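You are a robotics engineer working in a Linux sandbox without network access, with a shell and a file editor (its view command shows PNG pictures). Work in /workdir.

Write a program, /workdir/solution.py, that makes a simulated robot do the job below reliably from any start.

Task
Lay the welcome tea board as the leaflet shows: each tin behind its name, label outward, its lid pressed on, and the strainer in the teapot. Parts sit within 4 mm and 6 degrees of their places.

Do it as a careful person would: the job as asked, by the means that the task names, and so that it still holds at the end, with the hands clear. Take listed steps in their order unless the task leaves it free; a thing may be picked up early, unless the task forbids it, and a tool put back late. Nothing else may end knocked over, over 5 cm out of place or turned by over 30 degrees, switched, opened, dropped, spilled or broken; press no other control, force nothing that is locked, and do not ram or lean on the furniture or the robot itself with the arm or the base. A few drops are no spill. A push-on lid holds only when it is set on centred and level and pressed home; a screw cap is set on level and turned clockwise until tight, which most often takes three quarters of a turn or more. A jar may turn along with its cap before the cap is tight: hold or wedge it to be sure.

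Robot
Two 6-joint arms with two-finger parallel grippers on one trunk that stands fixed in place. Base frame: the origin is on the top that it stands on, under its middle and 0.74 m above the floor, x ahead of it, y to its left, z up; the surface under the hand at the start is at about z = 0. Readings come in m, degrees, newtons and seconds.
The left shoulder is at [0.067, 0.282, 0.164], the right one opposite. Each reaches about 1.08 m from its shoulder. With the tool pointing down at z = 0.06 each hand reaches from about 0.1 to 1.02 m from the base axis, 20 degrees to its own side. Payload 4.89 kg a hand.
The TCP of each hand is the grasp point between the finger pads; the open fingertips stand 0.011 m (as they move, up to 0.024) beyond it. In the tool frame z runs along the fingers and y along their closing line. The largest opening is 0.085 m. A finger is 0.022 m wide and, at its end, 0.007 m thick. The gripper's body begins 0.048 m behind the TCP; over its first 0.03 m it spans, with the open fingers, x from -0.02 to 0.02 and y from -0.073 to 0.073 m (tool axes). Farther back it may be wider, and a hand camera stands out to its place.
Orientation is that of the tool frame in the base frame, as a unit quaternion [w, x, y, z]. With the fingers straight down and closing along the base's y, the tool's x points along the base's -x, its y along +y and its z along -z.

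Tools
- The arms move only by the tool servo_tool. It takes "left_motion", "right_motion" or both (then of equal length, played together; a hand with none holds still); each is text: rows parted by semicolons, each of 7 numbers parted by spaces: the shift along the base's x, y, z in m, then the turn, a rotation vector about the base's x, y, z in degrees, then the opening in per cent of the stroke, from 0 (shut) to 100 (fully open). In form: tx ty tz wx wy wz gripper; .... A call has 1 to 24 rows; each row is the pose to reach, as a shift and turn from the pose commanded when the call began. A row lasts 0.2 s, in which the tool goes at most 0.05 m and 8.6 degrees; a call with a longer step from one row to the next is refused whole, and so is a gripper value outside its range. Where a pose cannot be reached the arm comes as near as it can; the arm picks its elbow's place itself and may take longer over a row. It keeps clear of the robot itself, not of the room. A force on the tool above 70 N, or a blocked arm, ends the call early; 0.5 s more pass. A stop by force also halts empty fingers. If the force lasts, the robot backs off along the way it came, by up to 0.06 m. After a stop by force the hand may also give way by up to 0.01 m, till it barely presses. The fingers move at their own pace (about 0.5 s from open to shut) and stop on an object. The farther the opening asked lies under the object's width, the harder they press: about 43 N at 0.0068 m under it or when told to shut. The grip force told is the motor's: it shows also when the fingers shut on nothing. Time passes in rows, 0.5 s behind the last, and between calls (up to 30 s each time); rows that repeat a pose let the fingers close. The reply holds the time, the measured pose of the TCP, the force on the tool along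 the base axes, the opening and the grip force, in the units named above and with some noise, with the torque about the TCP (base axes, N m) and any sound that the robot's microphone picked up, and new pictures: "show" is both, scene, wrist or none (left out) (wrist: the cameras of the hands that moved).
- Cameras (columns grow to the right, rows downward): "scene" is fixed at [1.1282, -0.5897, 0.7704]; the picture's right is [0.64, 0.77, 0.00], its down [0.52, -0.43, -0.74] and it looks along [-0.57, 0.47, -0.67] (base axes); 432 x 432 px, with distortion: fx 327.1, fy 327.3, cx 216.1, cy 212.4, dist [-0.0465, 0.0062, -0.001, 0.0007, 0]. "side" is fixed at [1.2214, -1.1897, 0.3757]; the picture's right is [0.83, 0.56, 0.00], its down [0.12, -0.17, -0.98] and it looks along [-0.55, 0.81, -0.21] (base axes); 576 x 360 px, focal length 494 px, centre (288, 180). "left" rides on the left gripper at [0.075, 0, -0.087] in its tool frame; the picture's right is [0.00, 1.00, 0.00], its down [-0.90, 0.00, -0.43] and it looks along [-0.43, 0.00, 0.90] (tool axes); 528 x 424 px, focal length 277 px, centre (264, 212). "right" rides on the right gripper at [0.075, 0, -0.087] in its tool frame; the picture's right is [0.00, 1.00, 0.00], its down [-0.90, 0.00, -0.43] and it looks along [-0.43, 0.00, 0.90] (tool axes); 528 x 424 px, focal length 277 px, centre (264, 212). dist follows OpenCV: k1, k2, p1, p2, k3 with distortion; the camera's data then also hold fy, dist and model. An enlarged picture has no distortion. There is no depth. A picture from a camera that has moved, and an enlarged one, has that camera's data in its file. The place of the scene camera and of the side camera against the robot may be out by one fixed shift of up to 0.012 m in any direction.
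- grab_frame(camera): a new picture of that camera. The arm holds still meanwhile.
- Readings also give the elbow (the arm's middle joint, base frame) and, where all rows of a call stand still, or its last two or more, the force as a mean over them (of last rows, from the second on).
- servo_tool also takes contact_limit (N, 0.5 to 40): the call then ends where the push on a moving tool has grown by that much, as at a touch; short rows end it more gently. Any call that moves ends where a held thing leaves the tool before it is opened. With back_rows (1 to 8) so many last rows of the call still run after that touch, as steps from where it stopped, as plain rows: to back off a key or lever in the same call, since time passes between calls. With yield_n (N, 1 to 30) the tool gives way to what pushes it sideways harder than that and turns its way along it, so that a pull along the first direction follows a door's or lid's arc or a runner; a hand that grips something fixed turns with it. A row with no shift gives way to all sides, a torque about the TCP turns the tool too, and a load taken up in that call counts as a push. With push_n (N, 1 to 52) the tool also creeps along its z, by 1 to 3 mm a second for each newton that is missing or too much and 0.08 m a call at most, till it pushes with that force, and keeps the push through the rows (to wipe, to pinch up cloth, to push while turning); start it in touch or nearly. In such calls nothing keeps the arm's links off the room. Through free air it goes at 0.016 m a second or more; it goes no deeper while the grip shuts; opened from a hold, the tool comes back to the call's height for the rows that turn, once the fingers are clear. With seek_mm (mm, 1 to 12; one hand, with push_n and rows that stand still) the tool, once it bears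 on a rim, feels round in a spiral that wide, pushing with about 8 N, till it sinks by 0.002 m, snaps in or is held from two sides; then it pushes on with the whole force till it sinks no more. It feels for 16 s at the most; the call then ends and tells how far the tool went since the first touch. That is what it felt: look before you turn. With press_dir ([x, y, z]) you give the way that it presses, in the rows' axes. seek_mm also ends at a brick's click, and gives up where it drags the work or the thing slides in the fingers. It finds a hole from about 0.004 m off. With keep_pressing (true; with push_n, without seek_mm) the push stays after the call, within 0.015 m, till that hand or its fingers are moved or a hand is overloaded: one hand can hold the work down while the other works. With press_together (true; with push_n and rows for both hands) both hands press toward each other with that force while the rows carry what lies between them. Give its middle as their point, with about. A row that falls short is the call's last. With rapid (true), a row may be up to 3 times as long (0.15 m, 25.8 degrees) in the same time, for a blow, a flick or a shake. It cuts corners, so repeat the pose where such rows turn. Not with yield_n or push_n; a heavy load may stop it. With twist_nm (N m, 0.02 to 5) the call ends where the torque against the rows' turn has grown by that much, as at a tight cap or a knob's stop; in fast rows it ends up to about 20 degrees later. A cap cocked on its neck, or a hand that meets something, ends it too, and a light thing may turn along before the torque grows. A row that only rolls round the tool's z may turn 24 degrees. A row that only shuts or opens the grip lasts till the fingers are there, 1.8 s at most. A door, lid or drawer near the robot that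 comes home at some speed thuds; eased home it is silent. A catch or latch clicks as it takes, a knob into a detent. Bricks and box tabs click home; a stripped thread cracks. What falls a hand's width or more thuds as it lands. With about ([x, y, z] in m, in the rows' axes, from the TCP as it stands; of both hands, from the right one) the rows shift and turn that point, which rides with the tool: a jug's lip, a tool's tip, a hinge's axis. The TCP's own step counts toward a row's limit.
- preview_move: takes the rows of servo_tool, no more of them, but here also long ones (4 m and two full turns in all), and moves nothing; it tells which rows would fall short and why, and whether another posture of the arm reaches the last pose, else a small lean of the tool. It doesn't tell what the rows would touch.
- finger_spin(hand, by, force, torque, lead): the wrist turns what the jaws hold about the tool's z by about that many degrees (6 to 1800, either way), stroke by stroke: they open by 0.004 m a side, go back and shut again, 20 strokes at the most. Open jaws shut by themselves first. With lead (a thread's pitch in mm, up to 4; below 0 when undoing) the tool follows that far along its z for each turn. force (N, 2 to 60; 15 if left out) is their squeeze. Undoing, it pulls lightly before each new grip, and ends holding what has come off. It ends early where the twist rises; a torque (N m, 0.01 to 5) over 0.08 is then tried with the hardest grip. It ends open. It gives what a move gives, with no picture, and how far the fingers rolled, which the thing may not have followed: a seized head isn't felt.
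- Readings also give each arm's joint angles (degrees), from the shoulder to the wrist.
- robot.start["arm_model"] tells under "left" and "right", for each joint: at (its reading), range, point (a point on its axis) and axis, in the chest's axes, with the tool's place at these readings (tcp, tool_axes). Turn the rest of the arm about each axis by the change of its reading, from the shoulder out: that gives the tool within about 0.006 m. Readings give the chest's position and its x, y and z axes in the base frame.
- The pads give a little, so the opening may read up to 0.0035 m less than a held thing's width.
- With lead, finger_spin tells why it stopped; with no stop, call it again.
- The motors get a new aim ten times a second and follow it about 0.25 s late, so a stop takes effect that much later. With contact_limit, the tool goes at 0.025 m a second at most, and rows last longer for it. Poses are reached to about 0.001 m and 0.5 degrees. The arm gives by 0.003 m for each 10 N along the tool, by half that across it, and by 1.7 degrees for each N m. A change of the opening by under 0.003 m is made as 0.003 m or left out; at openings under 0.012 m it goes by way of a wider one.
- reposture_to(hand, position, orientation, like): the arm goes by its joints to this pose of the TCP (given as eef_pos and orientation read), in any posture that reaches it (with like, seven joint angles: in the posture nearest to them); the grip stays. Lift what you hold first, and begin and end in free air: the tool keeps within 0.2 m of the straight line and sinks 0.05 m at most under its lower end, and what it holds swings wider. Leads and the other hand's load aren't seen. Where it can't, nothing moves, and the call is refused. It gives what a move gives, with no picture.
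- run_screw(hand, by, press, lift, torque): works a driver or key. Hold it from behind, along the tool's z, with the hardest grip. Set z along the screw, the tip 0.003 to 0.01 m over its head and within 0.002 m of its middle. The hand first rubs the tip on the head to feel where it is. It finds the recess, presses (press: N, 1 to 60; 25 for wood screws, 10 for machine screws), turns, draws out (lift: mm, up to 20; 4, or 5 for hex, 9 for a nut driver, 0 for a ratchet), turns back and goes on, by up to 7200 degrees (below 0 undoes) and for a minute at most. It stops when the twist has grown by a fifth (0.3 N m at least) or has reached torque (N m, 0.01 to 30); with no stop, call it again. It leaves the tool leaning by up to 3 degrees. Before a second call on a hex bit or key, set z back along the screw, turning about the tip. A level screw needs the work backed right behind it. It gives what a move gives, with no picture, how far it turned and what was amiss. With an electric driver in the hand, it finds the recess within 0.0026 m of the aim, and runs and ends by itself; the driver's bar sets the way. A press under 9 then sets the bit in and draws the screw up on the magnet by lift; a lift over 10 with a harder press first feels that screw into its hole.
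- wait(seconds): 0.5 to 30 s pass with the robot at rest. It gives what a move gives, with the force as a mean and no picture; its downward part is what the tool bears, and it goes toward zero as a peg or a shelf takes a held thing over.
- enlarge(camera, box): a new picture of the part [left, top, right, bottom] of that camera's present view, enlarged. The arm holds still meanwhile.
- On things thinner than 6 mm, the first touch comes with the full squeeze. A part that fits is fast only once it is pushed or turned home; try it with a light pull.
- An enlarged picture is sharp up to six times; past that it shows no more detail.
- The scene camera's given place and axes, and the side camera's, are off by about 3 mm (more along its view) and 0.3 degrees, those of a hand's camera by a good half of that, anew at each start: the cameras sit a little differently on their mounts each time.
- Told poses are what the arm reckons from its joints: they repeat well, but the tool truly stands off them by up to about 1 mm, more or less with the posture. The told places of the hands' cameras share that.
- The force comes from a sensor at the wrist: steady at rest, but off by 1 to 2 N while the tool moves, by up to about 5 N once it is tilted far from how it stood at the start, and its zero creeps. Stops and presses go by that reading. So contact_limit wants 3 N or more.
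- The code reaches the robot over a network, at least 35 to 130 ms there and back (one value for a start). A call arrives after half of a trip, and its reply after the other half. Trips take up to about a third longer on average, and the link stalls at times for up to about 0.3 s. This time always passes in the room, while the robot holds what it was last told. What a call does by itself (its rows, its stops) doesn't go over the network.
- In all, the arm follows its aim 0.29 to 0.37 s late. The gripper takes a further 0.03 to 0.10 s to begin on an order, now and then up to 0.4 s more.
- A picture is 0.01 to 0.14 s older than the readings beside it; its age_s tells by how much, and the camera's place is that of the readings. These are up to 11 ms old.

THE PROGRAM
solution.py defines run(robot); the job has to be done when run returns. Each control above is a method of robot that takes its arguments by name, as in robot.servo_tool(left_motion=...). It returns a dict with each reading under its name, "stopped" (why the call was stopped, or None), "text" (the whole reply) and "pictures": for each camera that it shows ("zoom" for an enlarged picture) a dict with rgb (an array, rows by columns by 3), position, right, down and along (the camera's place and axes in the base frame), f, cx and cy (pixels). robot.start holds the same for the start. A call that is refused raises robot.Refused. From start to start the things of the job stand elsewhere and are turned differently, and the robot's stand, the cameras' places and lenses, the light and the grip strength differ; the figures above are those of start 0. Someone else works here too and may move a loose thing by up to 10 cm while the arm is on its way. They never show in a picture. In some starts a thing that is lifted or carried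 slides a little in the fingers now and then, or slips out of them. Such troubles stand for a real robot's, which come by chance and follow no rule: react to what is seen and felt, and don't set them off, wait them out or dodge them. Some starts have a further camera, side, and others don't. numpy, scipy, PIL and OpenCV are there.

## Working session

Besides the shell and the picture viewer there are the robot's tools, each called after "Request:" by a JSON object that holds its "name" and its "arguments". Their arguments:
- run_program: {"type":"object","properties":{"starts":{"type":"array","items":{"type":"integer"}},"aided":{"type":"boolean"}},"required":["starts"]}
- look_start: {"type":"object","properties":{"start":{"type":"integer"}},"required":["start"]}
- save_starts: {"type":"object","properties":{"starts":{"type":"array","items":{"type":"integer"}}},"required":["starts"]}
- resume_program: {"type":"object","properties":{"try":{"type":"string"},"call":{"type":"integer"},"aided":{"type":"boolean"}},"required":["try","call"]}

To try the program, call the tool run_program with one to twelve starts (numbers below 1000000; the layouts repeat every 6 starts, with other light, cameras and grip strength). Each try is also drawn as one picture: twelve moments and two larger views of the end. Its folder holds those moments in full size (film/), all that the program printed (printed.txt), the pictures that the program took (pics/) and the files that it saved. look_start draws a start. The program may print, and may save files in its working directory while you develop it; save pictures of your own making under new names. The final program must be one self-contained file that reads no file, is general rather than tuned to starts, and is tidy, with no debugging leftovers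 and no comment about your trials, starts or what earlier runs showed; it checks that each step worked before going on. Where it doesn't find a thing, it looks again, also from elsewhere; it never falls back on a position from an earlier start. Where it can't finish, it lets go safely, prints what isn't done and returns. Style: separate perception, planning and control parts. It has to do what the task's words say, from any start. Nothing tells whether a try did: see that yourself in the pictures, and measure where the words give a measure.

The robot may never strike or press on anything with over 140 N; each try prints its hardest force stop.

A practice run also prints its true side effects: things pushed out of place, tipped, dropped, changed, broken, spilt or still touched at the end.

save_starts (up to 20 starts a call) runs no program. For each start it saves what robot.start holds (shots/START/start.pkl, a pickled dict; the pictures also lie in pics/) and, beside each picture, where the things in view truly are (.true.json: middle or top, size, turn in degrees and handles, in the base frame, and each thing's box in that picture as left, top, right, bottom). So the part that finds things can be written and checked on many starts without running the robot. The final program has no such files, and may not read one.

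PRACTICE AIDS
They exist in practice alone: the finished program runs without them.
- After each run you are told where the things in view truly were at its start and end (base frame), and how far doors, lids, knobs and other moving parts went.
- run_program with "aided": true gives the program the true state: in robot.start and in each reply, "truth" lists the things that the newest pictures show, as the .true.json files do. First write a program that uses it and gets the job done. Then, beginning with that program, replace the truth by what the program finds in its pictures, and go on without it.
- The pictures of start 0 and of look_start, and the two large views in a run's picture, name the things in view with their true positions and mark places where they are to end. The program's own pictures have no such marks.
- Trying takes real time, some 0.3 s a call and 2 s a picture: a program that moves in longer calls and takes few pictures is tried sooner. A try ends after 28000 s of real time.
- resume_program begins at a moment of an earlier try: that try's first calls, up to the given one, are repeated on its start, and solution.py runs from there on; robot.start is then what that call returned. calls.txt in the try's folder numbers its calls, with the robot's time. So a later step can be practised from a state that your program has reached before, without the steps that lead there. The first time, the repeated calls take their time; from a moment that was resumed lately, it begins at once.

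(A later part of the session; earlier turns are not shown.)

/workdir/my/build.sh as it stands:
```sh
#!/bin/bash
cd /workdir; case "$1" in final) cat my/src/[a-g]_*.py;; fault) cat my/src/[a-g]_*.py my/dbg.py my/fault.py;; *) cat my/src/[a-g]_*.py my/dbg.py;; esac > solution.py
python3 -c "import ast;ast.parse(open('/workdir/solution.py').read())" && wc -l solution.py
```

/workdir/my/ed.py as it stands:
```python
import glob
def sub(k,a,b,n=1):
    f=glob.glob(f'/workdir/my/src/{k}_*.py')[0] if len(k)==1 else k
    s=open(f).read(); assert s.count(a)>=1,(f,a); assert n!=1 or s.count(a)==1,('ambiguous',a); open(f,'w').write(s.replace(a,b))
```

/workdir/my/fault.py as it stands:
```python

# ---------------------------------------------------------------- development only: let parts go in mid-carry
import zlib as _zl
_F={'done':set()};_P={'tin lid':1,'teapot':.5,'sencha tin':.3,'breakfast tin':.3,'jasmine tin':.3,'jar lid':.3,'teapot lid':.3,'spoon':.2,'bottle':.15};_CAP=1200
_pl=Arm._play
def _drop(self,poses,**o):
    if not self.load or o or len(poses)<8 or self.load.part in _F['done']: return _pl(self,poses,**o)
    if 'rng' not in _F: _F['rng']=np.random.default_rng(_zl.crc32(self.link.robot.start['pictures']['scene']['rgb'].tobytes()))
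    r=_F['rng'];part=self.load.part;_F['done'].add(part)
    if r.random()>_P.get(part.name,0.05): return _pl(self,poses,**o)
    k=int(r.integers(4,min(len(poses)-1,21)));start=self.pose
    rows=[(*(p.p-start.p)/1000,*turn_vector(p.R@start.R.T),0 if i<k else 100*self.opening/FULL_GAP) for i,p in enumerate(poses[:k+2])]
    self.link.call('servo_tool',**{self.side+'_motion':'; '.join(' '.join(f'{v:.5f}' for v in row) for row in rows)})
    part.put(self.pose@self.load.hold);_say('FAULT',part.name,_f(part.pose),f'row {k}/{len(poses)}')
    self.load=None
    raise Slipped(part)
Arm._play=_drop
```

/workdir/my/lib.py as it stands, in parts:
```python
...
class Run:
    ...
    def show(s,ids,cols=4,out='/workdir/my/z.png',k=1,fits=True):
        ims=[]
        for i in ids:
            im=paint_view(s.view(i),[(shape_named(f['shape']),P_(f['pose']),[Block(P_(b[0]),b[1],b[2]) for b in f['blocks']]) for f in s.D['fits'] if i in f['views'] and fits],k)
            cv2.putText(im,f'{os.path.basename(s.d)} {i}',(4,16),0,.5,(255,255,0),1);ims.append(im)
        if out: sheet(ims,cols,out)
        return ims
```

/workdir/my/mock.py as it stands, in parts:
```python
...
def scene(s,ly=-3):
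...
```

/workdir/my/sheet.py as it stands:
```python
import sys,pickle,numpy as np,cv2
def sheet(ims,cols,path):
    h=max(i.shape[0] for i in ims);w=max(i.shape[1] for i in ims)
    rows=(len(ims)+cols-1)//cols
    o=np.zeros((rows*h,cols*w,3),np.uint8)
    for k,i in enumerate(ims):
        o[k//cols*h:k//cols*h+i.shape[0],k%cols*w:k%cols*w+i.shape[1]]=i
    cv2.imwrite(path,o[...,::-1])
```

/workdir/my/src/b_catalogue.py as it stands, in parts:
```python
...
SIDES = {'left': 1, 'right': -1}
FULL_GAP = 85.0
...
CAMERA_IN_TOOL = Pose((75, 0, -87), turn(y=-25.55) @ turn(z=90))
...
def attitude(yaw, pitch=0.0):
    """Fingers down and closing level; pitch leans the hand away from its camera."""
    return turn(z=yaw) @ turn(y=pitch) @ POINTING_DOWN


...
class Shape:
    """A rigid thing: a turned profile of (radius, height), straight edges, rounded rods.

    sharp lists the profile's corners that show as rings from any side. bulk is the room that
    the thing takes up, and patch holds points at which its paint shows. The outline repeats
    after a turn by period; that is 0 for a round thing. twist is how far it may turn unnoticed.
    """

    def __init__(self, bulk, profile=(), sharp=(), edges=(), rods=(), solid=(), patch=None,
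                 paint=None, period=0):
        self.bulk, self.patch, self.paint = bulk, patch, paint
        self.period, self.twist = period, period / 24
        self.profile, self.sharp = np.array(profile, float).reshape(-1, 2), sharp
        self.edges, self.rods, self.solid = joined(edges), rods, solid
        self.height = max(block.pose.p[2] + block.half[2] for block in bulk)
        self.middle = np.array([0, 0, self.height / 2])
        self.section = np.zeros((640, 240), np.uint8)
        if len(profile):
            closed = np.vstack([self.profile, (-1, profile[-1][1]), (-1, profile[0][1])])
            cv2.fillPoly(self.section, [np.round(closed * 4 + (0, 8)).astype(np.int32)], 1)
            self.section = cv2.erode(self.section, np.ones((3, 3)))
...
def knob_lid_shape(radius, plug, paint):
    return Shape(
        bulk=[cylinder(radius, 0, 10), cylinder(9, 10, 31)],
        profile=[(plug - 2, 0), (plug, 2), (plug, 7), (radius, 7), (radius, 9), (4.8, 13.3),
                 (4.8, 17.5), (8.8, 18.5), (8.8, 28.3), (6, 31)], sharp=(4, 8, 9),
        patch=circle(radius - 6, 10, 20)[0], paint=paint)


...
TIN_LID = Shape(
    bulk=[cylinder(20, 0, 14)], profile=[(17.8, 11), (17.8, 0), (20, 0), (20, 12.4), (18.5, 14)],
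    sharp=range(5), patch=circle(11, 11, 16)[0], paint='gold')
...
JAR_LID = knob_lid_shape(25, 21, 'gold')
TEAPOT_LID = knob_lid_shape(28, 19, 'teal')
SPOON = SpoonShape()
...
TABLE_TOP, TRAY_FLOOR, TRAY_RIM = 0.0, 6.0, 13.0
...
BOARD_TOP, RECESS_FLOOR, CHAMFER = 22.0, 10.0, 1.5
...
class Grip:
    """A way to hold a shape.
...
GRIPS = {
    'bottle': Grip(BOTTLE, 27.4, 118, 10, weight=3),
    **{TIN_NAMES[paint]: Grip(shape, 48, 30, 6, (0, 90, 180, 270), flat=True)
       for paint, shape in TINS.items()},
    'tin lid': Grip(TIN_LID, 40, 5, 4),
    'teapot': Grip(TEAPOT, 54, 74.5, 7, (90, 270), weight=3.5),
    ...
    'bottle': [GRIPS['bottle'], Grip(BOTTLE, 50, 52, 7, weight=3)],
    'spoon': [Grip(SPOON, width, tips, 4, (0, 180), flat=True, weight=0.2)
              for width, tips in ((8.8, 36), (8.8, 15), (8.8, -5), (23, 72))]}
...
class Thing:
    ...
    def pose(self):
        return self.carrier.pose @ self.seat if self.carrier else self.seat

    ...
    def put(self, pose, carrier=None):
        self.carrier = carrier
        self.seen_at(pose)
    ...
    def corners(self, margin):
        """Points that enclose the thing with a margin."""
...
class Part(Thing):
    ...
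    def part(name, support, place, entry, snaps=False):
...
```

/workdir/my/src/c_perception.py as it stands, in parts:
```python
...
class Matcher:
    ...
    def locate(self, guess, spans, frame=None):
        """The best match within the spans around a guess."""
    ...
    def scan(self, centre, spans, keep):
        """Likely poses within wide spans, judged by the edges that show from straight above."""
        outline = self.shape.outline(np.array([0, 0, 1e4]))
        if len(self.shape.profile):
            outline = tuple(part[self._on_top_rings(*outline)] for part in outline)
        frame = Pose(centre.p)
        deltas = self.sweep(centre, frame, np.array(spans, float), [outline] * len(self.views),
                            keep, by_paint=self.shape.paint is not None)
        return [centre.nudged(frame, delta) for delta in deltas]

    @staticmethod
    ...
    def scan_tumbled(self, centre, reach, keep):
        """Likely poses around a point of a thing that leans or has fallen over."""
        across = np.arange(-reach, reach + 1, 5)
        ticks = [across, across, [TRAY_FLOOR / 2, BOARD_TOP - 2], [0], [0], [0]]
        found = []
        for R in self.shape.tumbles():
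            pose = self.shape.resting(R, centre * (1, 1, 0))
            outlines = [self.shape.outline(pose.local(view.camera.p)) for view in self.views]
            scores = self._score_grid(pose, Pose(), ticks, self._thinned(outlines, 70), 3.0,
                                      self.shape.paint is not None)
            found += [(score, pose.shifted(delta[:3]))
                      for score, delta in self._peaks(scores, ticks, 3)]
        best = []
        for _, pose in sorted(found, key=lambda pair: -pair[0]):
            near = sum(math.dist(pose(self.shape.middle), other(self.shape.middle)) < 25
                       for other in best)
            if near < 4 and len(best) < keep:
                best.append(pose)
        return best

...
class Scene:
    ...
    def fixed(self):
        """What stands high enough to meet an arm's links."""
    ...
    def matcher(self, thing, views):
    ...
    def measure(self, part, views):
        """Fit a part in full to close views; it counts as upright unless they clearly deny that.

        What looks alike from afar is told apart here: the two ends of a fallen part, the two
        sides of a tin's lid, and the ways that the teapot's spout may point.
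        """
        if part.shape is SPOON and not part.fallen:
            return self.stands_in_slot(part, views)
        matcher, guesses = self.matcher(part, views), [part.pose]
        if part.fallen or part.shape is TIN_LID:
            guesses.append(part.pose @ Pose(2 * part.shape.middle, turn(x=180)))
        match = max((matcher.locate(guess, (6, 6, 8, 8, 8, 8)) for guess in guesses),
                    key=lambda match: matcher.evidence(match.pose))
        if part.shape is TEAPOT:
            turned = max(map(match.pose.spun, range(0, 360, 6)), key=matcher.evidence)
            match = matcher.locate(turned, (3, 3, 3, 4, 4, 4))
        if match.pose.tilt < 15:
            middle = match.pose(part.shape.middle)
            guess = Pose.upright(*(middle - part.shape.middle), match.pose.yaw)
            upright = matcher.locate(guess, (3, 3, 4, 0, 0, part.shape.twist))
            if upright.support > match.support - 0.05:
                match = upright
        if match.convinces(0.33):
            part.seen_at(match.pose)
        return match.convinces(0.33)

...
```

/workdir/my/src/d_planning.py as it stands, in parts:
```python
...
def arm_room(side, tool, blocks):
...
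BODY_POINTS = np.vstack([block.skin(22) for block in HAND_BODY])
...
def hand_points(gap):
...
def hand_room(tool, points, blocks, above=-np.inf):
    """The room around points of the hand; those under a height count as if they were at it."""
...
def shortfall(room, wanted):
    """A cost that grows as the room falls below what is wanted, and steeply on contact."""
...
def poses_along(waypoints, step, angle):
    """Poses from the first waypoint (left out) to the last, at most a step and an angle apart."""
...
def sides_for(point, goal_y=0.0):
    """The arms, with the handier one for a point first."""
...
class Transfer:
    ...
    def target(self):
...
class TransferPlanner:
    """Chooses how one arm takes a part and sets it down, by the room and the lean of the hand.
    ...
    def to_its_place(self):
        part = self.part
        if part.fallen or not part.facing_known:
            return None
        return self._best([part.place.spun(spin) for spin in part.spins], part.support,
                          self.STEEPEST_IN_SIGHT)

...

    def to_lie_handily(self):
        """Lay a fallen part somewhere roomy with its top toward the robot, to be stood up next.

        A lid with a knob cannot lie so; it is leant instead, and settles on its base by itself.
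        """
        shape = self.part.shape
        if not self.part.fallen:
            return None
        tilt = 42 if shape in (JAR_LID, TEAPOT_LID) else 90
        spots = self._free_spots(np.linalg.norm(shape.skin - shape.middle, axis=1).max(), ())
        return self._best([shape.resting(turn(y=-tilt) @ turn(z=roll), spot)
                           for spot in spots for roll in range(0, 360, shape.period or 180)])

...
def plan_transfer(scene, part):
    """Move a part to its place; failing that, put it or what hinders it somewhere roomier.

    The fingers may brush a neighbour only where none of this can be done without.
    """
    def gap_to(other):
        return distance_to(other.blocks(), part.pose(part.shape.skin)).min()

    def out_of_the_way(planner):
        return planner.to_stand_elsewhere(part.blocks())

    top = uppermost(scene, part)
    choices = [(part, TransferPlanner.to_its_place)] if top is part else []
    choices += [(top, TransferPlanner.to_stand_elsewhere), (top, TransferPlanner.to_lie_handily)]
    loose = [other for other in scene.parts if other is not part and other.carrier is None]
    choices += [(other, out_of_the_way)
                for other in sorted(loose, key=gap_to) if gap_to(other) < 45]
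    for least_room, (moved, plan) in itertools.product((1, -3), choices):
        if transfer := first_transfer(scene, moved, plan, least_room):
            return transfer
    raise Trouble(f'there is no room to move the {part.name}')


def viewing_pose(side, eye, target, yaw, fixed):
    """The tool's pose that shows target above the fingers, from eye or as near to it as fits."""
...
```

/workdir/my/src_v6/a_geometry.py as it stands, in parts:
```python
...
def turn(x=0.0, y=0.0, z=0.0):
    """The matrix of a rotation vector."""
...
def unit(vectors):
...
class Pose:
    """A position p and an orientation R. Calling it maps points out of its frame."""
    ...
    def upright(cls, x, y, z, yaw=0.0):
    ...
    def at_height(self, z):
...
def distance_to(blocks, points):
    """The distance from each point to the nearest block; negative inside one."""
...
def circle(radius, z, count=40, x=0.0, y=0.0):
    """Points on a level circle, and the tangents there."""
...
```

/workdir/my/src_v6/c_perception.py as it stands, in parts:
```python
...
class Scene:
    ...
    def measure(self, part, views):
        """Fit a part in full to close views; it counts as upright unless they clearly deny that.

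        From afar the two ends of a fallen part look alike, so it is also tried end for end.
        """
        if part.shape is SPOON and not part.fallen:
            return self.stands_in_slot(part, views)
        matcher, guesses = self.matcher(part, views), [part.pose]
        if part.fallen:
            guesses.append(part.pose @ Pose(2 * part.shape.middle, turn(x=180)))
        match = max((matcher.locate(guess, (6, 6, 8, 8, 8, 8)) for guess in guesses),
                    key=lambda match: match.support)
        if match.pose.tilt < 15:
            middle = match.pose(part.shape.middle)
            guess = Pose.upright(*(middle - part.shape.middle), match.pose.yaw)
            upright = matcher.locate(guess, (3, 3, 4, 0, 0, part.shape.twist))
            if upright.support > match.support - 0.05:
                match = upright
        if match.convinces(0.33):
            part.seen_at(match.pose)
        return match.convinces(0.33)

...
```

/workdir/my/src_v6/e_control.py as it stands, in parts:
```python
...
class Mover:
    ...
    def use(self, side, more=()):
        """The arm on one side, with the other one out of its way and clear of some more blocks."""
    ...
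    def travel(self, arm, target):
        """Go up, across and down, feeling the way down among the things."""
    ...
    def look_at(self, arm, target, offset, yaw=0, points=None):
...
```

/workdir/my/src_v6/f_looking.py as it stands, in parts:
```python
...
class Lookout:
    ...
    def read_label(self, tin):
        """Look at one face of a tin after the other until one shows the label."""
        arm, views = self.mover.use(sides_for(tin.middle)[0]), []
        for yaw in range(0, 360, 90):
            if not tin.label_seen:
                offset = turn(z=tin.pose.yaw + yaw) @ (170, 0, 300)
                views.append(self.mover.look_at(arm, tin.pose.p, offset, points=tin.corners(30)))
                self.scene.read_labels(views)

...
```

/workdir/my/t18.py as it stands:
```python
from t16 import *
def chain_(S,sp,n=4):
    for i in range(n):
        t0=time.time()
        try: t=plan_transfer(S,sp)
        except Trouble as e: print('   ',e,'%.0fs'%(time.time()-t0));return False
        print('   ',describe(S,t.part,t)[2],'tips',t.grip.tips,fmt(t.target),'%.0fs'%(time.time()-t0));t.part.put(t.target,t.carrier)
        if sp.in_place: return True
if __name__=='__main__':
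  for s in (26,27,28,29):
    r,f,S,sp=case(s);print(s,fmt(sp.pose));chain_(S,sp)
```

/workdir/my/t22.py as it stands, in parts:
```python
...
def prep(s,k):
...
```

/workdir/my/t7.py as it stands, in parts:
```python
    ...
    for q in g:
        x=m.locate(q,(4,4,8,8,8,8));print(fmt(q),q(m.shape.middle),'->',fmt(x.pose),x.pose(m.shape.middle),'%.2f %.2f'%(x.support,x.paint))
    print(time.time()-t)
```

View /workdir/my/z.png

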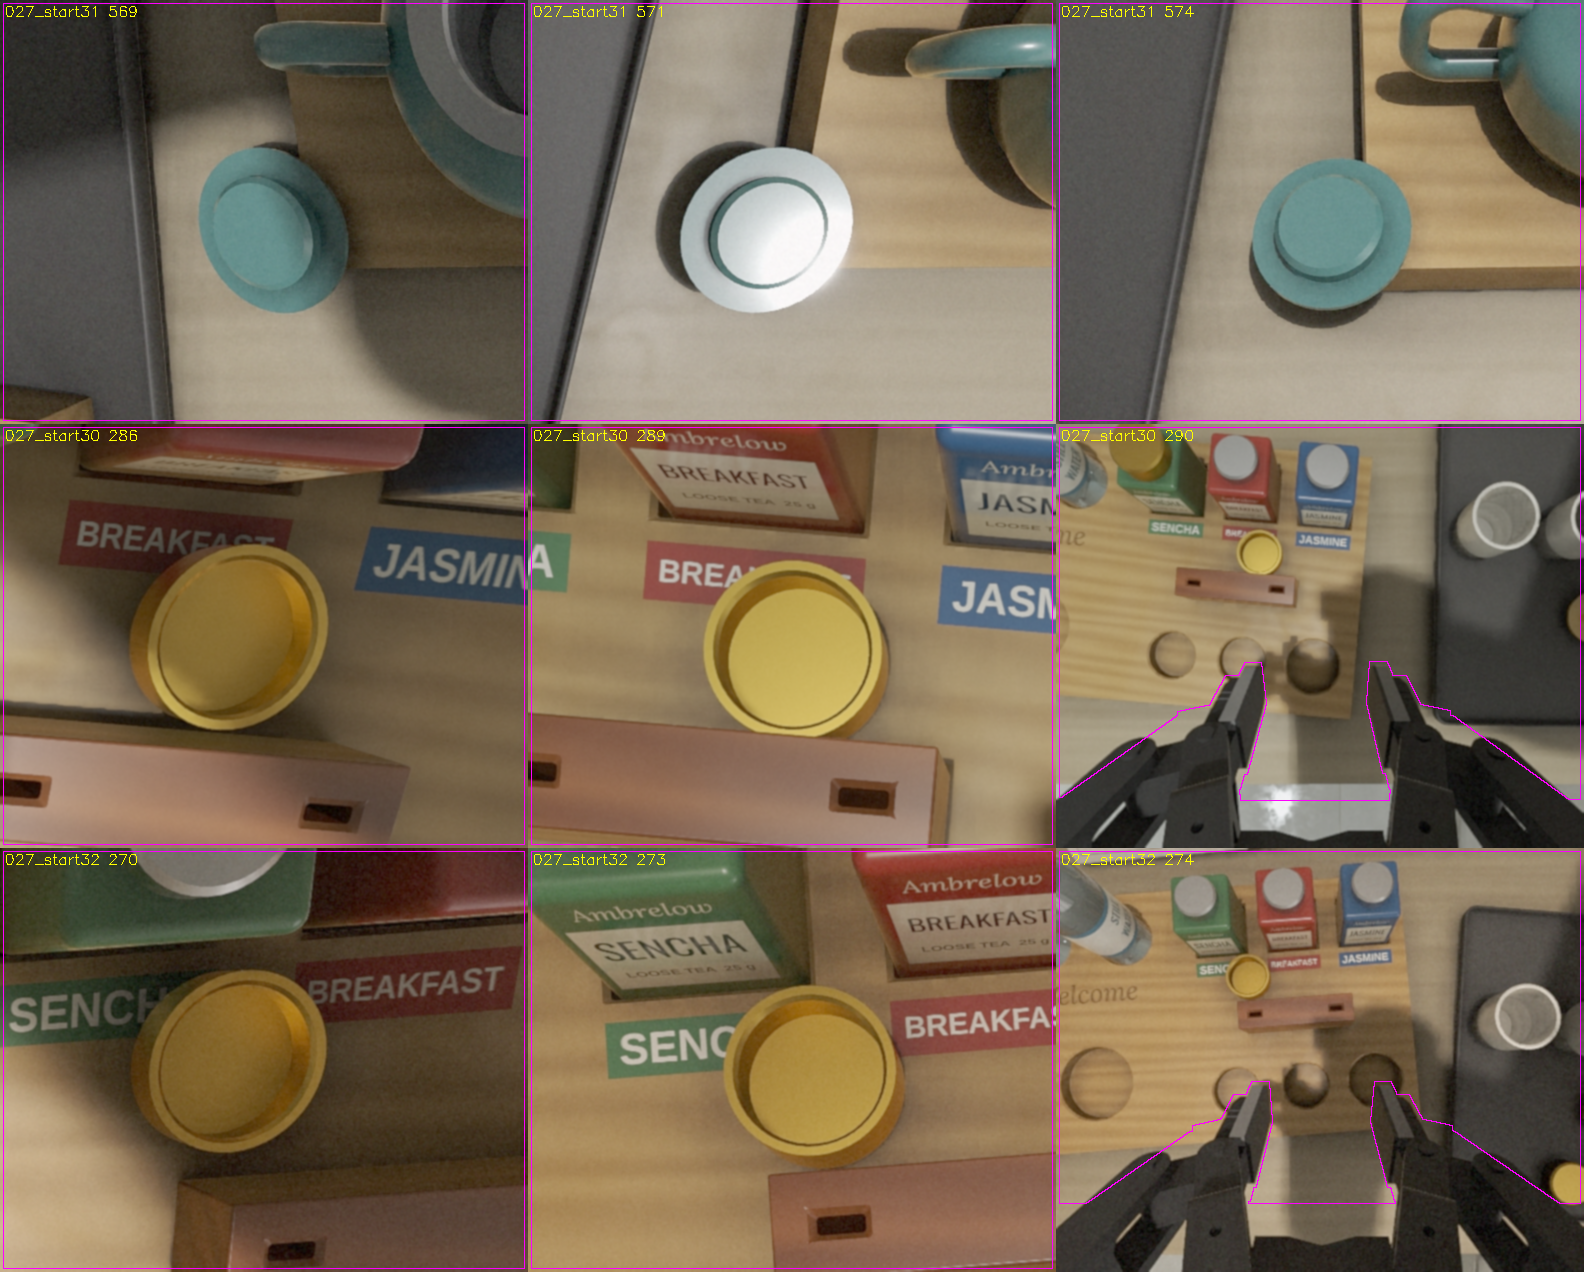

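```bash
cd /workdir/my; cat > t20.py <<'E'
from lib import *
r=Run('027_start30');ids=[i for i in r.ids if 404<i<=423];print(ids)
ims=r.show(ids[:7],out=None,fits=False)
print([ (t['name'],np.round(np.array(t.get('centre',t.get('middle')))*1e3)) for c,T in r.D['truth'] if c==419 for t in T if t['name']=='tin lid'])
ims+=r.show([r.ids[-3]],out=None,fits=False)
sheet(ims,4,'z.png')
E
python3 t20.py;  awk '$1>=395 && $1<=410' ../runs/027_start30/dbg.txt | cut -c1-120
```

```text
[410, 412, 415, 417, 419, 421, 423]
[('tin lid', array([416., -54.,  77.]))]
395   fit TIN_LID (490.1,208.5,26.4|-92.9,t164.9) d -0.8 -0.2 0.0 -0.0 0.0 -1.3 s0.36 p1.00
395 pick_up left tin lid
398    wait [-0.51, -0.41, -2.32] [-0.67, 0.62, 0.14]
399    feel {'contact_limit': 6} STOP z 33.3 F [-0.4 -0.6 -0.9] gap 48.0
401    feel {'contact_limit': 20}  z 47.8 F [-0.5 -0.6 -2.7] gap 39.6
402    wait [-0.56, -0.48, -2.72] [-0.72, 0.66, 0.16]
402 put_down left 
405    feel {'contact_limit': 6}  z 69.8 F [-0.5 -1.5 -3.1] gap 39.6
406    feel {'contact_limit': 5} STOP z 39.7 F [-0.2 -0.9 -2. ] gap 39.6
406 release tin lid short 0.4
408 examine tin lid
```

View /workdir/my/z.png

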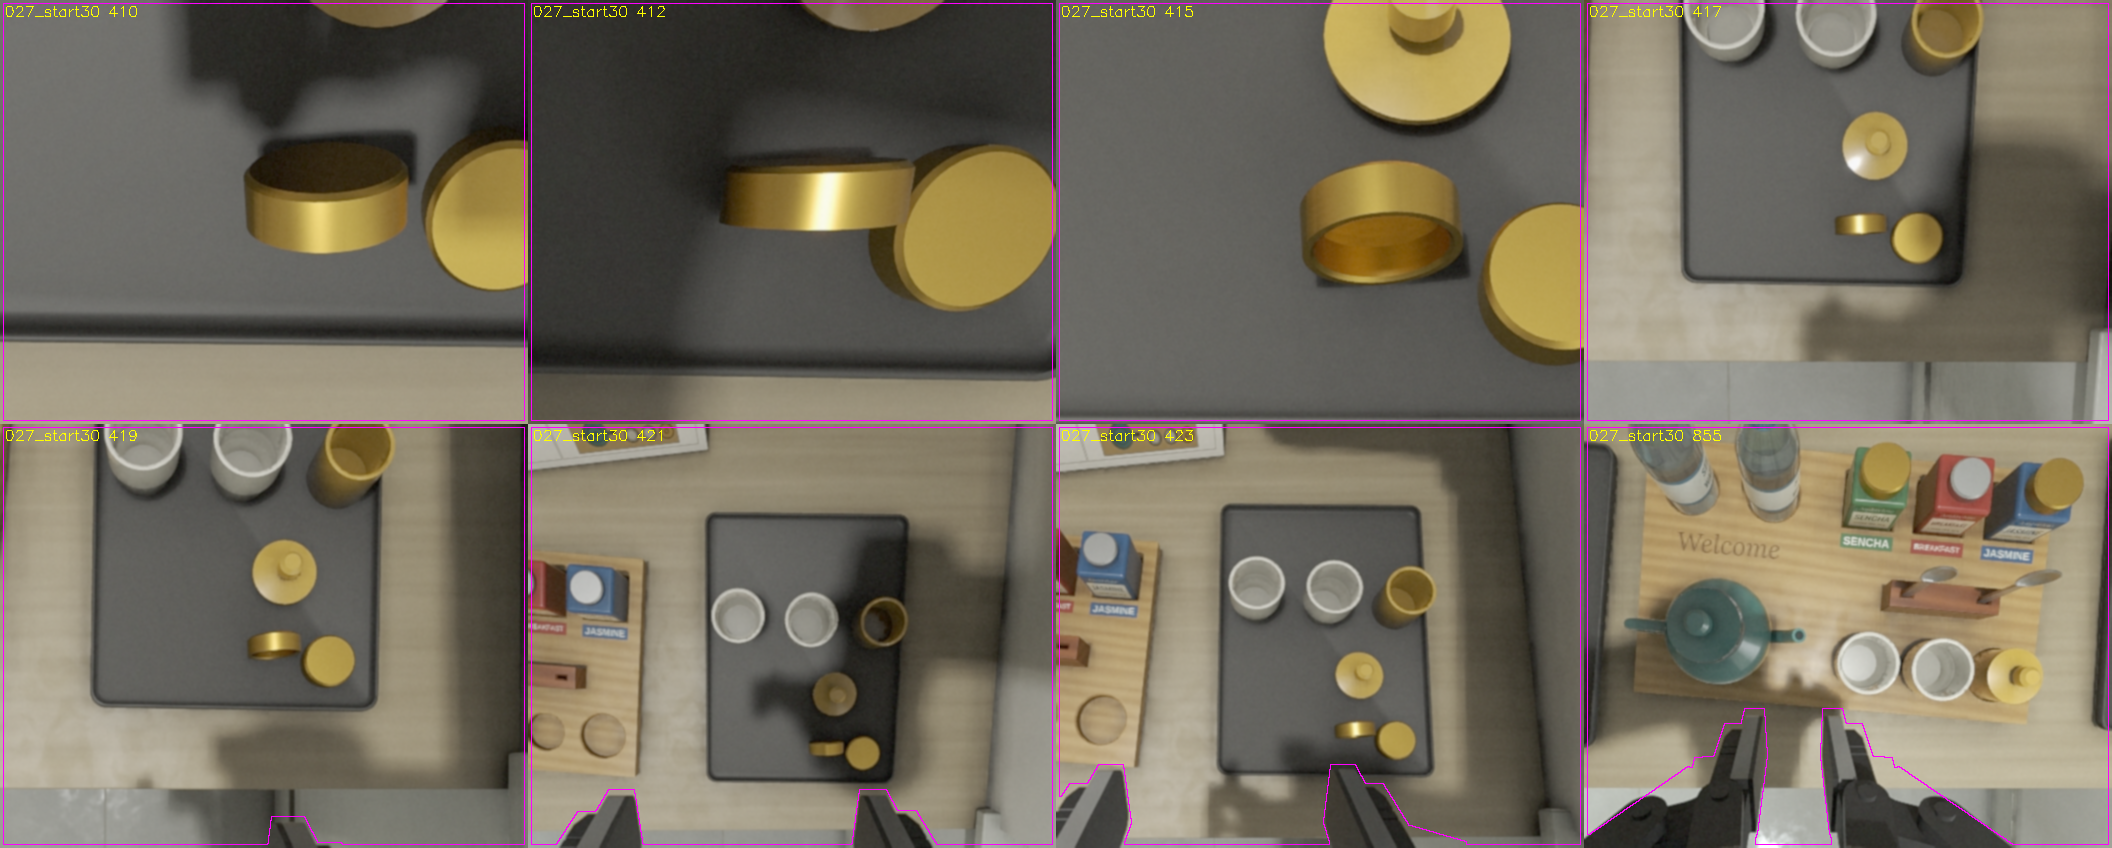

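```bash
cd /workdir/my; cat > t21.py <<'E'
from ed import sub
sub('b','''    after a turn by period; that is 0 for a round thing. twist is how far it may turn unnoticed.
    """

    def __init__(self, bulk, profile=(), sharp=(), edges=(), rods=(), solid=(), patch=None,
                 paint=None, period=0):
        self.bulk, self.patch, self.paint = bulk, patch, paint
''','''    after a turn by period; that is 0 for a round thing. twist is how far it may turn unnoticed.
    stages are the tilts at which it can be let go while it is being turned upright.
    """

    def __init__(self, bulk, profile=(), sharp=(), edges=(), rods=(), solid=(), patch=None,
                 paint=None, period=0, stages=(90, 180)):
        self.bulk, self.patch, self.paint, self.stages = bulk, patch, paint, stages
''')
sub('b',"patch=circle(radius - 6, 10, 20)[0], paint=paint)","patch=circle(radius - 6, 10, 20)[0], paint=paint, stages=(50, 130))")
sub('b','''    'spoon': [Grip(SPOON, width''','''    'jar lid': [GRIPS['jar lid'], Grip(JAR_LID, 50, -7, 5)],
    'teapot lid': [GRIPS['teapot lid'], Grip(TEAPOT_LID, 56, -7, 5)],
    'spoon': [Grip(SPOON, width''')
sub('d','''        if part.fallen or not part.facing_known:
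            return None''','''        if part.fallen:
            return None''')
sub('d','''    def to_lie_handily(self):
        """Lay a fallen part somewhere roomy with its top toward the robot, to be stood up next.

        A lid with a knob cannot lie so; it is leant instead, and settles on its base by itself.
        """
        shape = self.part.shape
        if not self.part.fallen:
            return None
        tilt = 42 if shape in (JAR_LID, TEAPOT_LID) else 90
''','''    def to_lie_handily(self, tilt):
        """Lay a fallen part somewhere roomy, tilted toward the robot, to be stood up from there."""
        shape = self.part.shape
''')
sub('d','''    choices += [(top, TransferPlanner.to_stand_elsewhere), (top, TransferPlanner.to_lie_handily)]
''','''    choices += [(top, TransferPlanner.to_stand_elsewhere)]
    choices += [(top, functools.partial(TransferPlanner.to_lie_handily, tilt=tilt))
                for tilt in top.shape.stages if top.fallen and tilt < top.pose.tilt + 50]
''')
sub('f','''        """Look at one face of a tin after the other until one shows the label."""
        arm, views = self.mover.use(sides_for(tin.middle)[0]), []
        for yaw in range(0, 360, 90):
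            if not tin.label_seen:
                offset = turn(z=tin.pose.yaw + yaw) @ (170, 0, 300)
                views.append(self.mover.look_at(arm, tin.pose.p, offset, points=tin.corners(30)))
''','''        """Look at a tin from one side after the other until the label is found."""
        arm, views = self.mover.use(sides_for(tin.middle)[0]), []
        for yaw in np.array([0, -70, 70, 140]) * SIDES[arm.side]:
            if not tin.label_seen:
                offset = turn(z=yaw) @ (-160, 0, 260)
                views.append(self.mover.look_at(arm, tin.pose.p, offset, yaw, tin.corners(30)))
''')
sub('c','''                                      self.shape.paint is not None)
            found += [(score''','''                                      self.shape.paint is not None)
            scores *= distance_to(self.blocks, pose(self.shape.middle) + shifts) > 0
            found += [(score''')
sub('c','''[TRAY_FLOOR / 2, BOARD_TOP - 2], [0], [0], [0]]
''','''[TRAY_FLOOR / 2, BOARD_TOP - 2], [0], [0], [0]]
        shifts = np.stack(np.meshgrid(*ticks, indexing='ij')[:3], -1)
''')
sub('c','''        matcher, guesses = self.matcher(part, views), [part.pose]
        if part.fallen or part.shape is TIN_LID:
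            guesses.append(part.pose @ Pose(2 * part.shape.middle, turn(x=180)))
''','''        matcher, guesses = self.matcher(part, views), [part.pose]
        if part.fallen:
            guesses.append(matcher.locate(part.pose, (30, 30, 0, 0, 0, 15)).pose)
        if part.fallen or part.shape is TIN_LID:
            guesses += [guess @ Pose(2 * part.shape.middle, turn(x=180)) for guess in guesses]
''')
E
python3 t21.py; cat > t20.py <<'E'
from t22 import *
r=Run('027_start30');f=[f for f in r.D['fits'] if f['call']==415][0];M=r.matcher(f)
m=M.locate(P_(f['guess']),(30,30,0,0,0,15));print(fmt(m.pose),m.support)
f=[f for f in r.D['fits'] if f['call']==419 and f['shape']=='TIN_LID'][-1];M=r.matcher(f);t=time.time()
for g in M.scan_tumbled(np.array([607,320,0.]),150,16):
    m=M.locate(g,(4,4,8,8,8,8))
    if m.support>.3: print(fmt(m.pose),'%.2f %.2f'%(m.support,m.paint))
print(time.time()-t)
S,p=prep(0,6);p.put(Pose((480,25,35.7),turn(y=179.2)));chain_(S,p,5)
S,p=prep(2,5);p.put(Pose((433.5,-27.2,35.7),turn(y=179.2)));chain_(S,p,5)
f=[f for f in Run('027_start31').D['fits'] if f['call']==574][0]
S,p=prep(1,14);p.put(P_(f['pose']));chain_(S,p,5)
E
python3 t20.py
```

```text
(605.2,337.2,26.0|-177.3,t90.1) 0.32629826349495855
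(609.3,378.7,34.5|-56.9,t166.2) 0.44 1.00
(603.4,388.6,13.4|109.7,t41.0) 0.36 1.00
(608.1,381.1,13.6|120.3,t9.9) 0.46 1.00
(607.4,384.1,22.0|2.9,t177.6) 0.47 0.00
(604.6,337.3,27.2|2.9,t89.9) 0.45 1.00
(590.9,336.9,26.0|-177.6,t93.6) 0.41 1.00
7.140527248382568
    tin lid       left  FREE yaw    -0>   -0 lean   1>  0 hand   7  21 arm  60  35 min  35 h 98 tips 5 (575.0,260.0,20.0|-0.0,t180.0) 13s
    tin lid       left  FREE yaw    -0>   -0 lean  18> 72 hand  12  13 arm  36  28 min  28 h 68 tips 5 (582.0,260.0,26.0|180.0,t90.0) 5s
    tin lid       left  FREE yaw    -0>   -0 lean  30> 60 hand   7  13 arm  37  29 min  29 h 82 tips 5 (575.0,260.0,6.0|180.0,t0.0) 2s
    tin lid       left   yaw    -5>   -5 lean   0>  0 hand  22   6 arm  35  90 min  35 h 128 tips 5 (422.1,16.6,70.0|-5.0,t0.0) 0s
    tin lid       left  FREE yaw    -0>   -0 lean   5>  6 hand   8  27 arm  67  18 min  18 h 116 tips 5 (625.0,100.0,14.0|-0.0,t180.0) 14s
    tin lid       left  FREE yaw    -0>   -0 lean  30> 60 hand   6  10 arm  25  21 min  21 h 71 tips 5 (607.0,220.0,26.0|180.0,t90.0) 5s
    tin lid       left  FREE yaw    -0>   60 lean  30> 60 hand   7  15 arm  35  29 min  24 h 82 tips 5 (675.0,80.0,0.0|-120.0,t0.0) 2s
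    tin lid       left   yaw   -56>  -56 lean   6>  6 hand  52   6 arm  16  86 min  16 h 129 tips 5 (384.8,-56.6,70.0|4.0,t0.0) 1s
    teapot lid    right FREE yaw   -82>   10 lean   5> 44 hand   7   6 arm  22  16 min  16 h 142 tips -7 (611.9,-300.0,27.9|-180.0,t130.0) 10s
    teapot lid    right FREE yaw    10>  -10 lean  26> 60 hand  14  11 arm  22  22 min  20 h 120 tips 15.5 (611.9,-300.0,21.4|180.0,t50.0) 3s
    teapot lid    right FREE yaw    -0>   -0 lean  20> 30 hand  24  23 arm  22  25 min  22 h 89 tips 15.5 (475.0,-440.0,6.0|180.0,t0.0) 1s
    teapot lid    right  yaw     1>    1 lean   0>  0 hand  67  10 arm  20  59 min  20 h 162 tips 15.5 (485.9,-185.9,93.5|1.0,t0.0) 1s
```

```bash
cd /workdir/my; python3 - <<'E'
from ed import sub
sub('g','PASSES, EFFORTS, SEARCHES = 2, 6, 5','PASSES, EFFORTS, SEARCHES = 2, 8, 5')
E
cat > t20.py <<'E'
from mock import *
S=scene(4);fixed=S.fixed()
def seen(p,side,views):
    cams=[(viewing_pose(side,p+off,p,yaw,fixed)@CAMERA_IN_TOOL).p for off,yaw in views]
    out=[]
    for a in range(0,90,15):
        n=0
        for k in range(4):
            d=turn(z=a+90*k)[:,0];n+=any(unit(c-(p+24*d+(0,0,30)))@d>0.22 for c in cams)
        out.append(n)
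    return ''.join(map(str,out))
for y in (440,360,280,200,80,-60,-200,-300,-400,-500):
    row=[]
    for x in (340,420,500,580,660):
        p=np.array([x,y,6.]);side=sides_for(p)[0]
        old=[(turn(z=a)@(170,0,300),0) for a in range(0,360,90)]
        new=[(turn(z=a)@(-160,0,260),a) for a in np.array([0,-70,70,140])*SIDES[side]]
        row.append(seen(p,side,old)+'>'+seen(p,side,new))
    print(y,*row)
E
python3 t20.py
```

```text
440 212222>232222 222222>322222 222222>322223 222222>322233 222222>322233
360 223222>232222 333223>332223 332333>332333 332333>322333 322233>223332
280 222322>333222 333333>443333 333433>443333 333433>433333 223222>233332
200 333333>443334 444444>443344 333333>443344 333333>433344 332233>333333
80 433444>444244 444433>433344 333433>433344 332333>433344 222233>333333
-60 444434>444333 344433>334333 223323>333333 222322>333233 222322>222233
-200 333433>443334 444444>444334 333433>444334 333433>444333 333323>333233
-300 333433>222224 444444>443334 444444>443334 444444>443333 444333>333333
-400 333343>222223 443444>443334 444444>444334 444444>444334 444433>333333
-500 222332>222221 222333>222223 444444>333323 444444>443334 444433>444334
```

```bash
cd /workdir/my; cat > t20.py <<'E'
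from mock import *
S=scene(4);fixed=S.fixed()
def seen(p,side):
    out=[]
    for a in range(0,90,30):
        cams=[]
        for k in range(4):
            d=turn(z=a+90*k)[:,0]
            c=[viewing_pose(side,p+170*d+(0,0,280),p,yaw,fixed)(CAMERA_IN_TOOL.p) for yaw in range(-135,136,45)]
            cams.append(max(c,key=lambda c:c@d))
        out.append(sum(any(unit(c-(p+24*d+(0,0,30)))@d>0.22 for c in cams) for d in [turn(z=a+90*k)[:,0] for k in range(4)]))
    return ''.join(map(str,out))
t=time.time()
for y in (440,360,280,200,80,-60,-200,-300,-400,-500):
    print(y,*[seen(np.array([x,y,6.]),sides_for((x,y))[0]) for x in (340,420,500,580,660)])
print(time.time()-t)
E
python3 t20.py
```

```text
440 232 332 323 323 323
360 233 333 343 343 343
280 343 444 444 444 444
200 343 444 444 444 444
80 444 444 444 444 343
-60 444 444 444 434 333
-200 434 444 444 444 434
-300 334 444 444 444 444
-400 334 444 444 444 444
-500 233 343 444 444 444
28.786837816238403
```

```bash
cd /workdir/my; cat > t21.py <<'E'
from ed import sub
sub('d','''def viewing_pose(side, eye, target, yaw, fixed):
    """The tool's pose that shows target above the fingers, from eye or as near to it as fits."""
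    def from_place(place):
        ahead = turn(z=yaw)[:, 0] @ (place - target)
        R = attitude(yaw, 9 + math.degrees(math.atan2(ahead, place[2] - target[2])))
        return Pose(place - R @ CAMERA_IN_TOOL.p, R)

    def room(pose):
        return min(arm_room(side, pose, fixed), hand_room(pose, hand_points(FULL_GAP), fixed))

    roomy = np.array([420, SIDES[side] * 200, eye[2]])
    shares = np.linspace(0, 1, 11)
    poses = [from_place(eye + share * (roomy - eye)) for share in shares]
    return poses[np.argmin([shortfall(room(pose), 30) for pose in poses] + 12 * shares)]
''','''def viewing_pose(side, eye, target, yaws, fixed):
    """The tool's pose that shows target above the fingers, from eye or as near to it as fits."""
    def option(share, yaw):
        place = eye + share * (np.array([420, SIDES[side] * 200, eye[2]]) - eye)
        ahead = turn(z=yaw)[:, 0] @ (place - target)
        R = attitude(yaw, 9 + math.degrees(math.atan2(ahead, place[2] - target[2])))
        pose = Pose(place - R @ CAMERA_IN_TOOL.p, R)
        room = min(arm_room(side, pose, fixed), hand_room(pose, hand_points(FULL_GAP), fixed))
        return shortfall(room, 30) + 12 * share + abs(yaw) / 90, pose

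    options = itertools.starmap(option, itertools.product(np.linspace(0, 1, 11), yaws))
    return min(options, key=lambda pair: pair[0])[1]
''')
sub('e','''    def look_at(self, arm, target, offset, yaw=0, points=None):
        self.travel(arm, viewing_pose(arm.side, target + offset, target, yaw, self.scene.fixed()))''','''    def look_at(self, arm, target, offset, yaws=(0,), points=None):
        self.travel(arm, viewing_pose(arm.side, target + offset, target, yaws, self.scene.fixed()))''')
sub('f','(0, 0, 290), yaw) for yaw','(0, 0, 290), [yaw]) for yaw')
sub('f','''        """Look at a tin from one side after the other until the label is found."""
        arm, views = self.mover.use(sides_for(tin.middle)[0]), []
        for yaw in np.array([0, -70, 70, 140]) * SIDES[arm.side]:
            if not tin.label_seen:
                offset = turn(z=yaw) @ (-160, 0, 260)
                views.append(self.mover.look_at(arm, tin.pose.p, offset, yaw, tin.corners(30)))
''','''        """Look at one face of a tin after the other until the label is found."""
        arm, views = self.mover.use(sides_for(tin.middle)[0]), []
        for face in map(tin.pose.spun, range(0, 360, 90)):
            if not tin.label_seen:
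                views.append(self.mover.look_at(arm, face.p, face.R @ (160, 0, 280),
                                                range(-90, 91, 45), tin.corners(30)))
''')
E
python3 t21.py; cat > t20.py <<'E'
from mock import *
S=scene(4);fixed=S.fixed()
def seen(p,side,Y):
    out=[];worst=99
    for a in range(0,90,30):
        D=[turn(z=a+90*k)[:,0] for k in range(4)]
        P=[viewing_pose(side,p+160*d+(0,0,280),p,Y,fixed) for d in D]
        cams=[q(CAMERA_IN_TOOL.p) for q in P]
        out.append(sum(any(unit(c-(p+24*d+(0,0,30)))@d>0.22 for c in cams) for d in D))
        for A,B in zip(P,P[1:]):
            h=max(190,A.p[2],B.p[2])
            for q in poses_along([A,A.at_height(max(190,A.p[2])),B.at_height(max(190,B.p[2])),B],40,15): worst=min(worst,arm_room(side,q,fixed),hand_room(q,BODY_POINTS,fixed))
    return ''.join(map(str,out))+'(%d)'%worst
for Y in (range(-90,91,45),):
  for y in (440,360,280,200,80,-60,-200,-300,-400,-500):
    print(y,*[seen(np.array([x,y,6.]),sides_for((x,y))[0],Y) for x in (340,420,500,580,660)])
E
python3 t20.py
```

```text
440 232(21) 322(21) 323(24) 323(4) 323(-9)
360 233(21) 333(19) 343(25) 343(21) 243(15)
280 433(24) 444(21) 444(26) 444(19) 334(8)
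200 444(13) 444(30) 444(26) 444(12) 433(13)
80 444(17) 444(30) 444(27) 344(28) 333(12)
-60 444(28) 444(33) 444(23) 333(19) 223(22)
-200 444(-2) 444(25) 444(24) 444(15) 433(15)
-300 333(16) 444(16) 444(19) 444(18) 444(-100)
-400 333(16) 444(16) 444(16) 444(16) 444(16)
-500 233(16) 343(-26) 444(16) 444(16) 444(-100)
```

```bash
cd /workdir; grep -H TIGHT runs/02[3-7]*/dbg.txt | cut -c6-120 | awk '{print $NF, $0}' | sort -n | head -20; grep -c . <(grep -h TIGHT runs/02[3-7]*/dbg.txt); grep -h "leant" runs/02[3-7]*/dbg.txt runs/02[3-7]*/printed.txt | head
```

```text
-100 025_start28/dbg.txt:629 TIGHT right (753.5,-286.1,190.0|0.0,t144.4) -100
-100 025_start28/dbg.txt:632 TIGHT right (753.2,-286.3,190.0|-0.2,t144.1) -100
-100 025_start28/dbg.txt:640 TIGHT right (753.5,-285.9,190.0|0.0,t144.4) -100
-100 025_start28/dbg.txt:643 TIGHT right (753.0,-285.7,190.0|0.0,t144.3) -100
-100 025_start28/dbg.txt:651 TIGHT right (753.6,-285.8,190.0|0.0,t144.4) -100
-100 025_start28/dbg.txt:654 TIGHT right (753.2,-285.8,190.0|0.1,t144.3) -100
-100 025_start28/dbg.txt:662 TIGHT right (753.6,-285.6,190.0|0.0,t144.4) -100
-100 025_start28/dbg.txt:665 TIGHT right (753.2,-285.5,190.0|0.2,t144.3) -100
-100 025_start28/dbg.txt:673 TIGHT right (753.7,-285.9,190.0|0.0,t144.4) -100
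-100 025_start28/dbg.txt:676 TIGHT right (753.6,-286.2,190.0|0.3,t144.5) -100
-100 025_start28/dbg.txt:684 TIGHT right (753.6,-285.8,190.0|-0.0,t144.4) -100
-100 025_start28/dbg.txt:687 TIGHT right (753.6,-286.0,190.0|0.3,t144.6) -100
-100 025_start28/dbg.txt:782 TIGHT right (753.5,-285.9,190.0|0.0,t144.4) -100
-100 025_start28/dbg.txt:785 TIGHT right (753.2,-285.9,190.0|0.1,t144.6) -100
-100 025_start28/dbg.txt:793 TIGHT right (753.7,-285.8,190.0|0.0,t144.4) -100
-100 025_start28/dbg.txt:796 TIGHT right (753.4,-286.7,190.0|0.1,t144.6) -100
-100 025_start28/dbg.txt:804 TIGHT right (753.6,-285.8,190.0|0.0,t144.4) -100
-100 025_start28/dbg.txt:807 TIGHT right (753.2,-286.0,190.0|0.3,t144.3) -100
-100 025_start28/dbg.txt:815 TIGHT right (753.5,-285.8,190.0|0.0,t144.4) -100
-100 025_start28/dbg.txt:818 TIGHT right (753.4,-285.7,190.0|-0.3,t144.4) -100
50
```

```bash
cd /workdir; grep -H TIGHT runs/02[3-7]*/dbg.txt | cut -c6-120 | grep -v "025_start28" | awk '{print $NF, $0}' | sort -n | head -30
```

```text
-100 026_start29/dbg.txt:288 TIGHT left (731.2,170.5,190.0|0.0,t144.4) -100
-100 026_start29/dbg.txt:291 TIGHT left (730.8,170.8,190.0|-0.1,t144.5) -100
-100 027_start33/dbg.txt:236 TIGHT left (740.4,219.9,190.0|0.0,t144.4) -100
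-100 027_start33/dbg.txt:239 TIGHT left (740.7,219.6,190.0|-0.5,t144.4) -100
-100 027_start33/dbg.txt:281 TIGHT left (740.6,220.0,190.0|-0.0,t144.4) -100
-100 027_start33/dbg.txt:284 TIGHT left (740.3,219.8,190.0|-0.0,t144.3) -100
1 027_start34/dbg.txt:652 TIGHT left (514.7,351.1,190.0|21.7,t168.8) 1
3 026_start29/dbg.txt:573 TIGHT right (637.2,-283.9,209.6|-3.3,t144.5) 3
4 023_start40/dbg.txt:214 TIGHT left (641.6,353.0,190.0|19.4,t174.2) 4
4 024_start53/dbg.txt:2 TIGHT left (649.7,361.2,257.9|-0.1,t180.0) 4
4 027_start34/dbg.txt:168 TIGHT left (546.0,285.3,182.7|-11.5,t110.1) 4
7 025_start29/dbg.txt:498 TIGHT right (714.7,-333.2,228.9|0.0,t165.2) 7
7 025_start29/dbg.txt:539 TIGHT right (644.3,-326.2,237.6|-0.0,t150.3) 7
7 025_start29/dbg.txt:550 TIGHT right (644.1,-327.6,237.6|-0.1,t150.3) 7
7 025_start29/dbg.txt:572 TIGHT right (644.9,-327.2,237.6|-0.0,t150.3) 7
7 025_start29/dbg.txt:765 TIGHT right (644.5,-327.2,237.6|0.1,t150.5) 7
7 025_start29/dbg.txt:776 TIGHT right (644.0,-327.6,237.6|-0.3,t150.2) 7
7 025_start29/dbg.txt:798 TIGHT right (644.4,-327.8,237.6|0.1,t150.5) 7
7 025_start29/dbg.txt:809 TIGHT right (644.8,-327.8,237.6|0.1,t150.4) 7
7 026_start29/dbg.txt:587 TIGHT right (670.5,-314.3,218.2|-1.8,t155.8) 7
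7 026_start29/dbg.txt:644 TIGHT right (713.5,-332.9,228.8|0.1,t165.1) 7
8 025_start29/dbg.txt:517 TIGHT right (643.5,-326.8,237.6|0.0,t150.2) 8
8 025_start29/dbg.txt:528 TIGHT right (644.2,-327.4,237.6|-0.1,t150.3) 8
8 025_start29/dbg.txt:561 TIGHT right (644.2,-327.4,237.6|0.0,t150.5) 8
8 025_start29/dbg.txt:787 TIGHT right (644.2,-327.6,237.6|-0.1,t150.4) 8
8 025_start29/dbg.txt:820 TIGHT right (644.5,-327.6,237.6|-0.2,t150.4) 8
```

```bash
cd /workdir/my; ./build.sh fault; python3 mock.py > mock_new2.txt; diff <(sed 's/ [0-9.]*s$//' mock_new.txt | grep -v total) <(sed 's/ [0-9.]*s$//' mock_new2.txt | grep -v total) && echo same plans
```

```text
2344 solution.py
same plans
```

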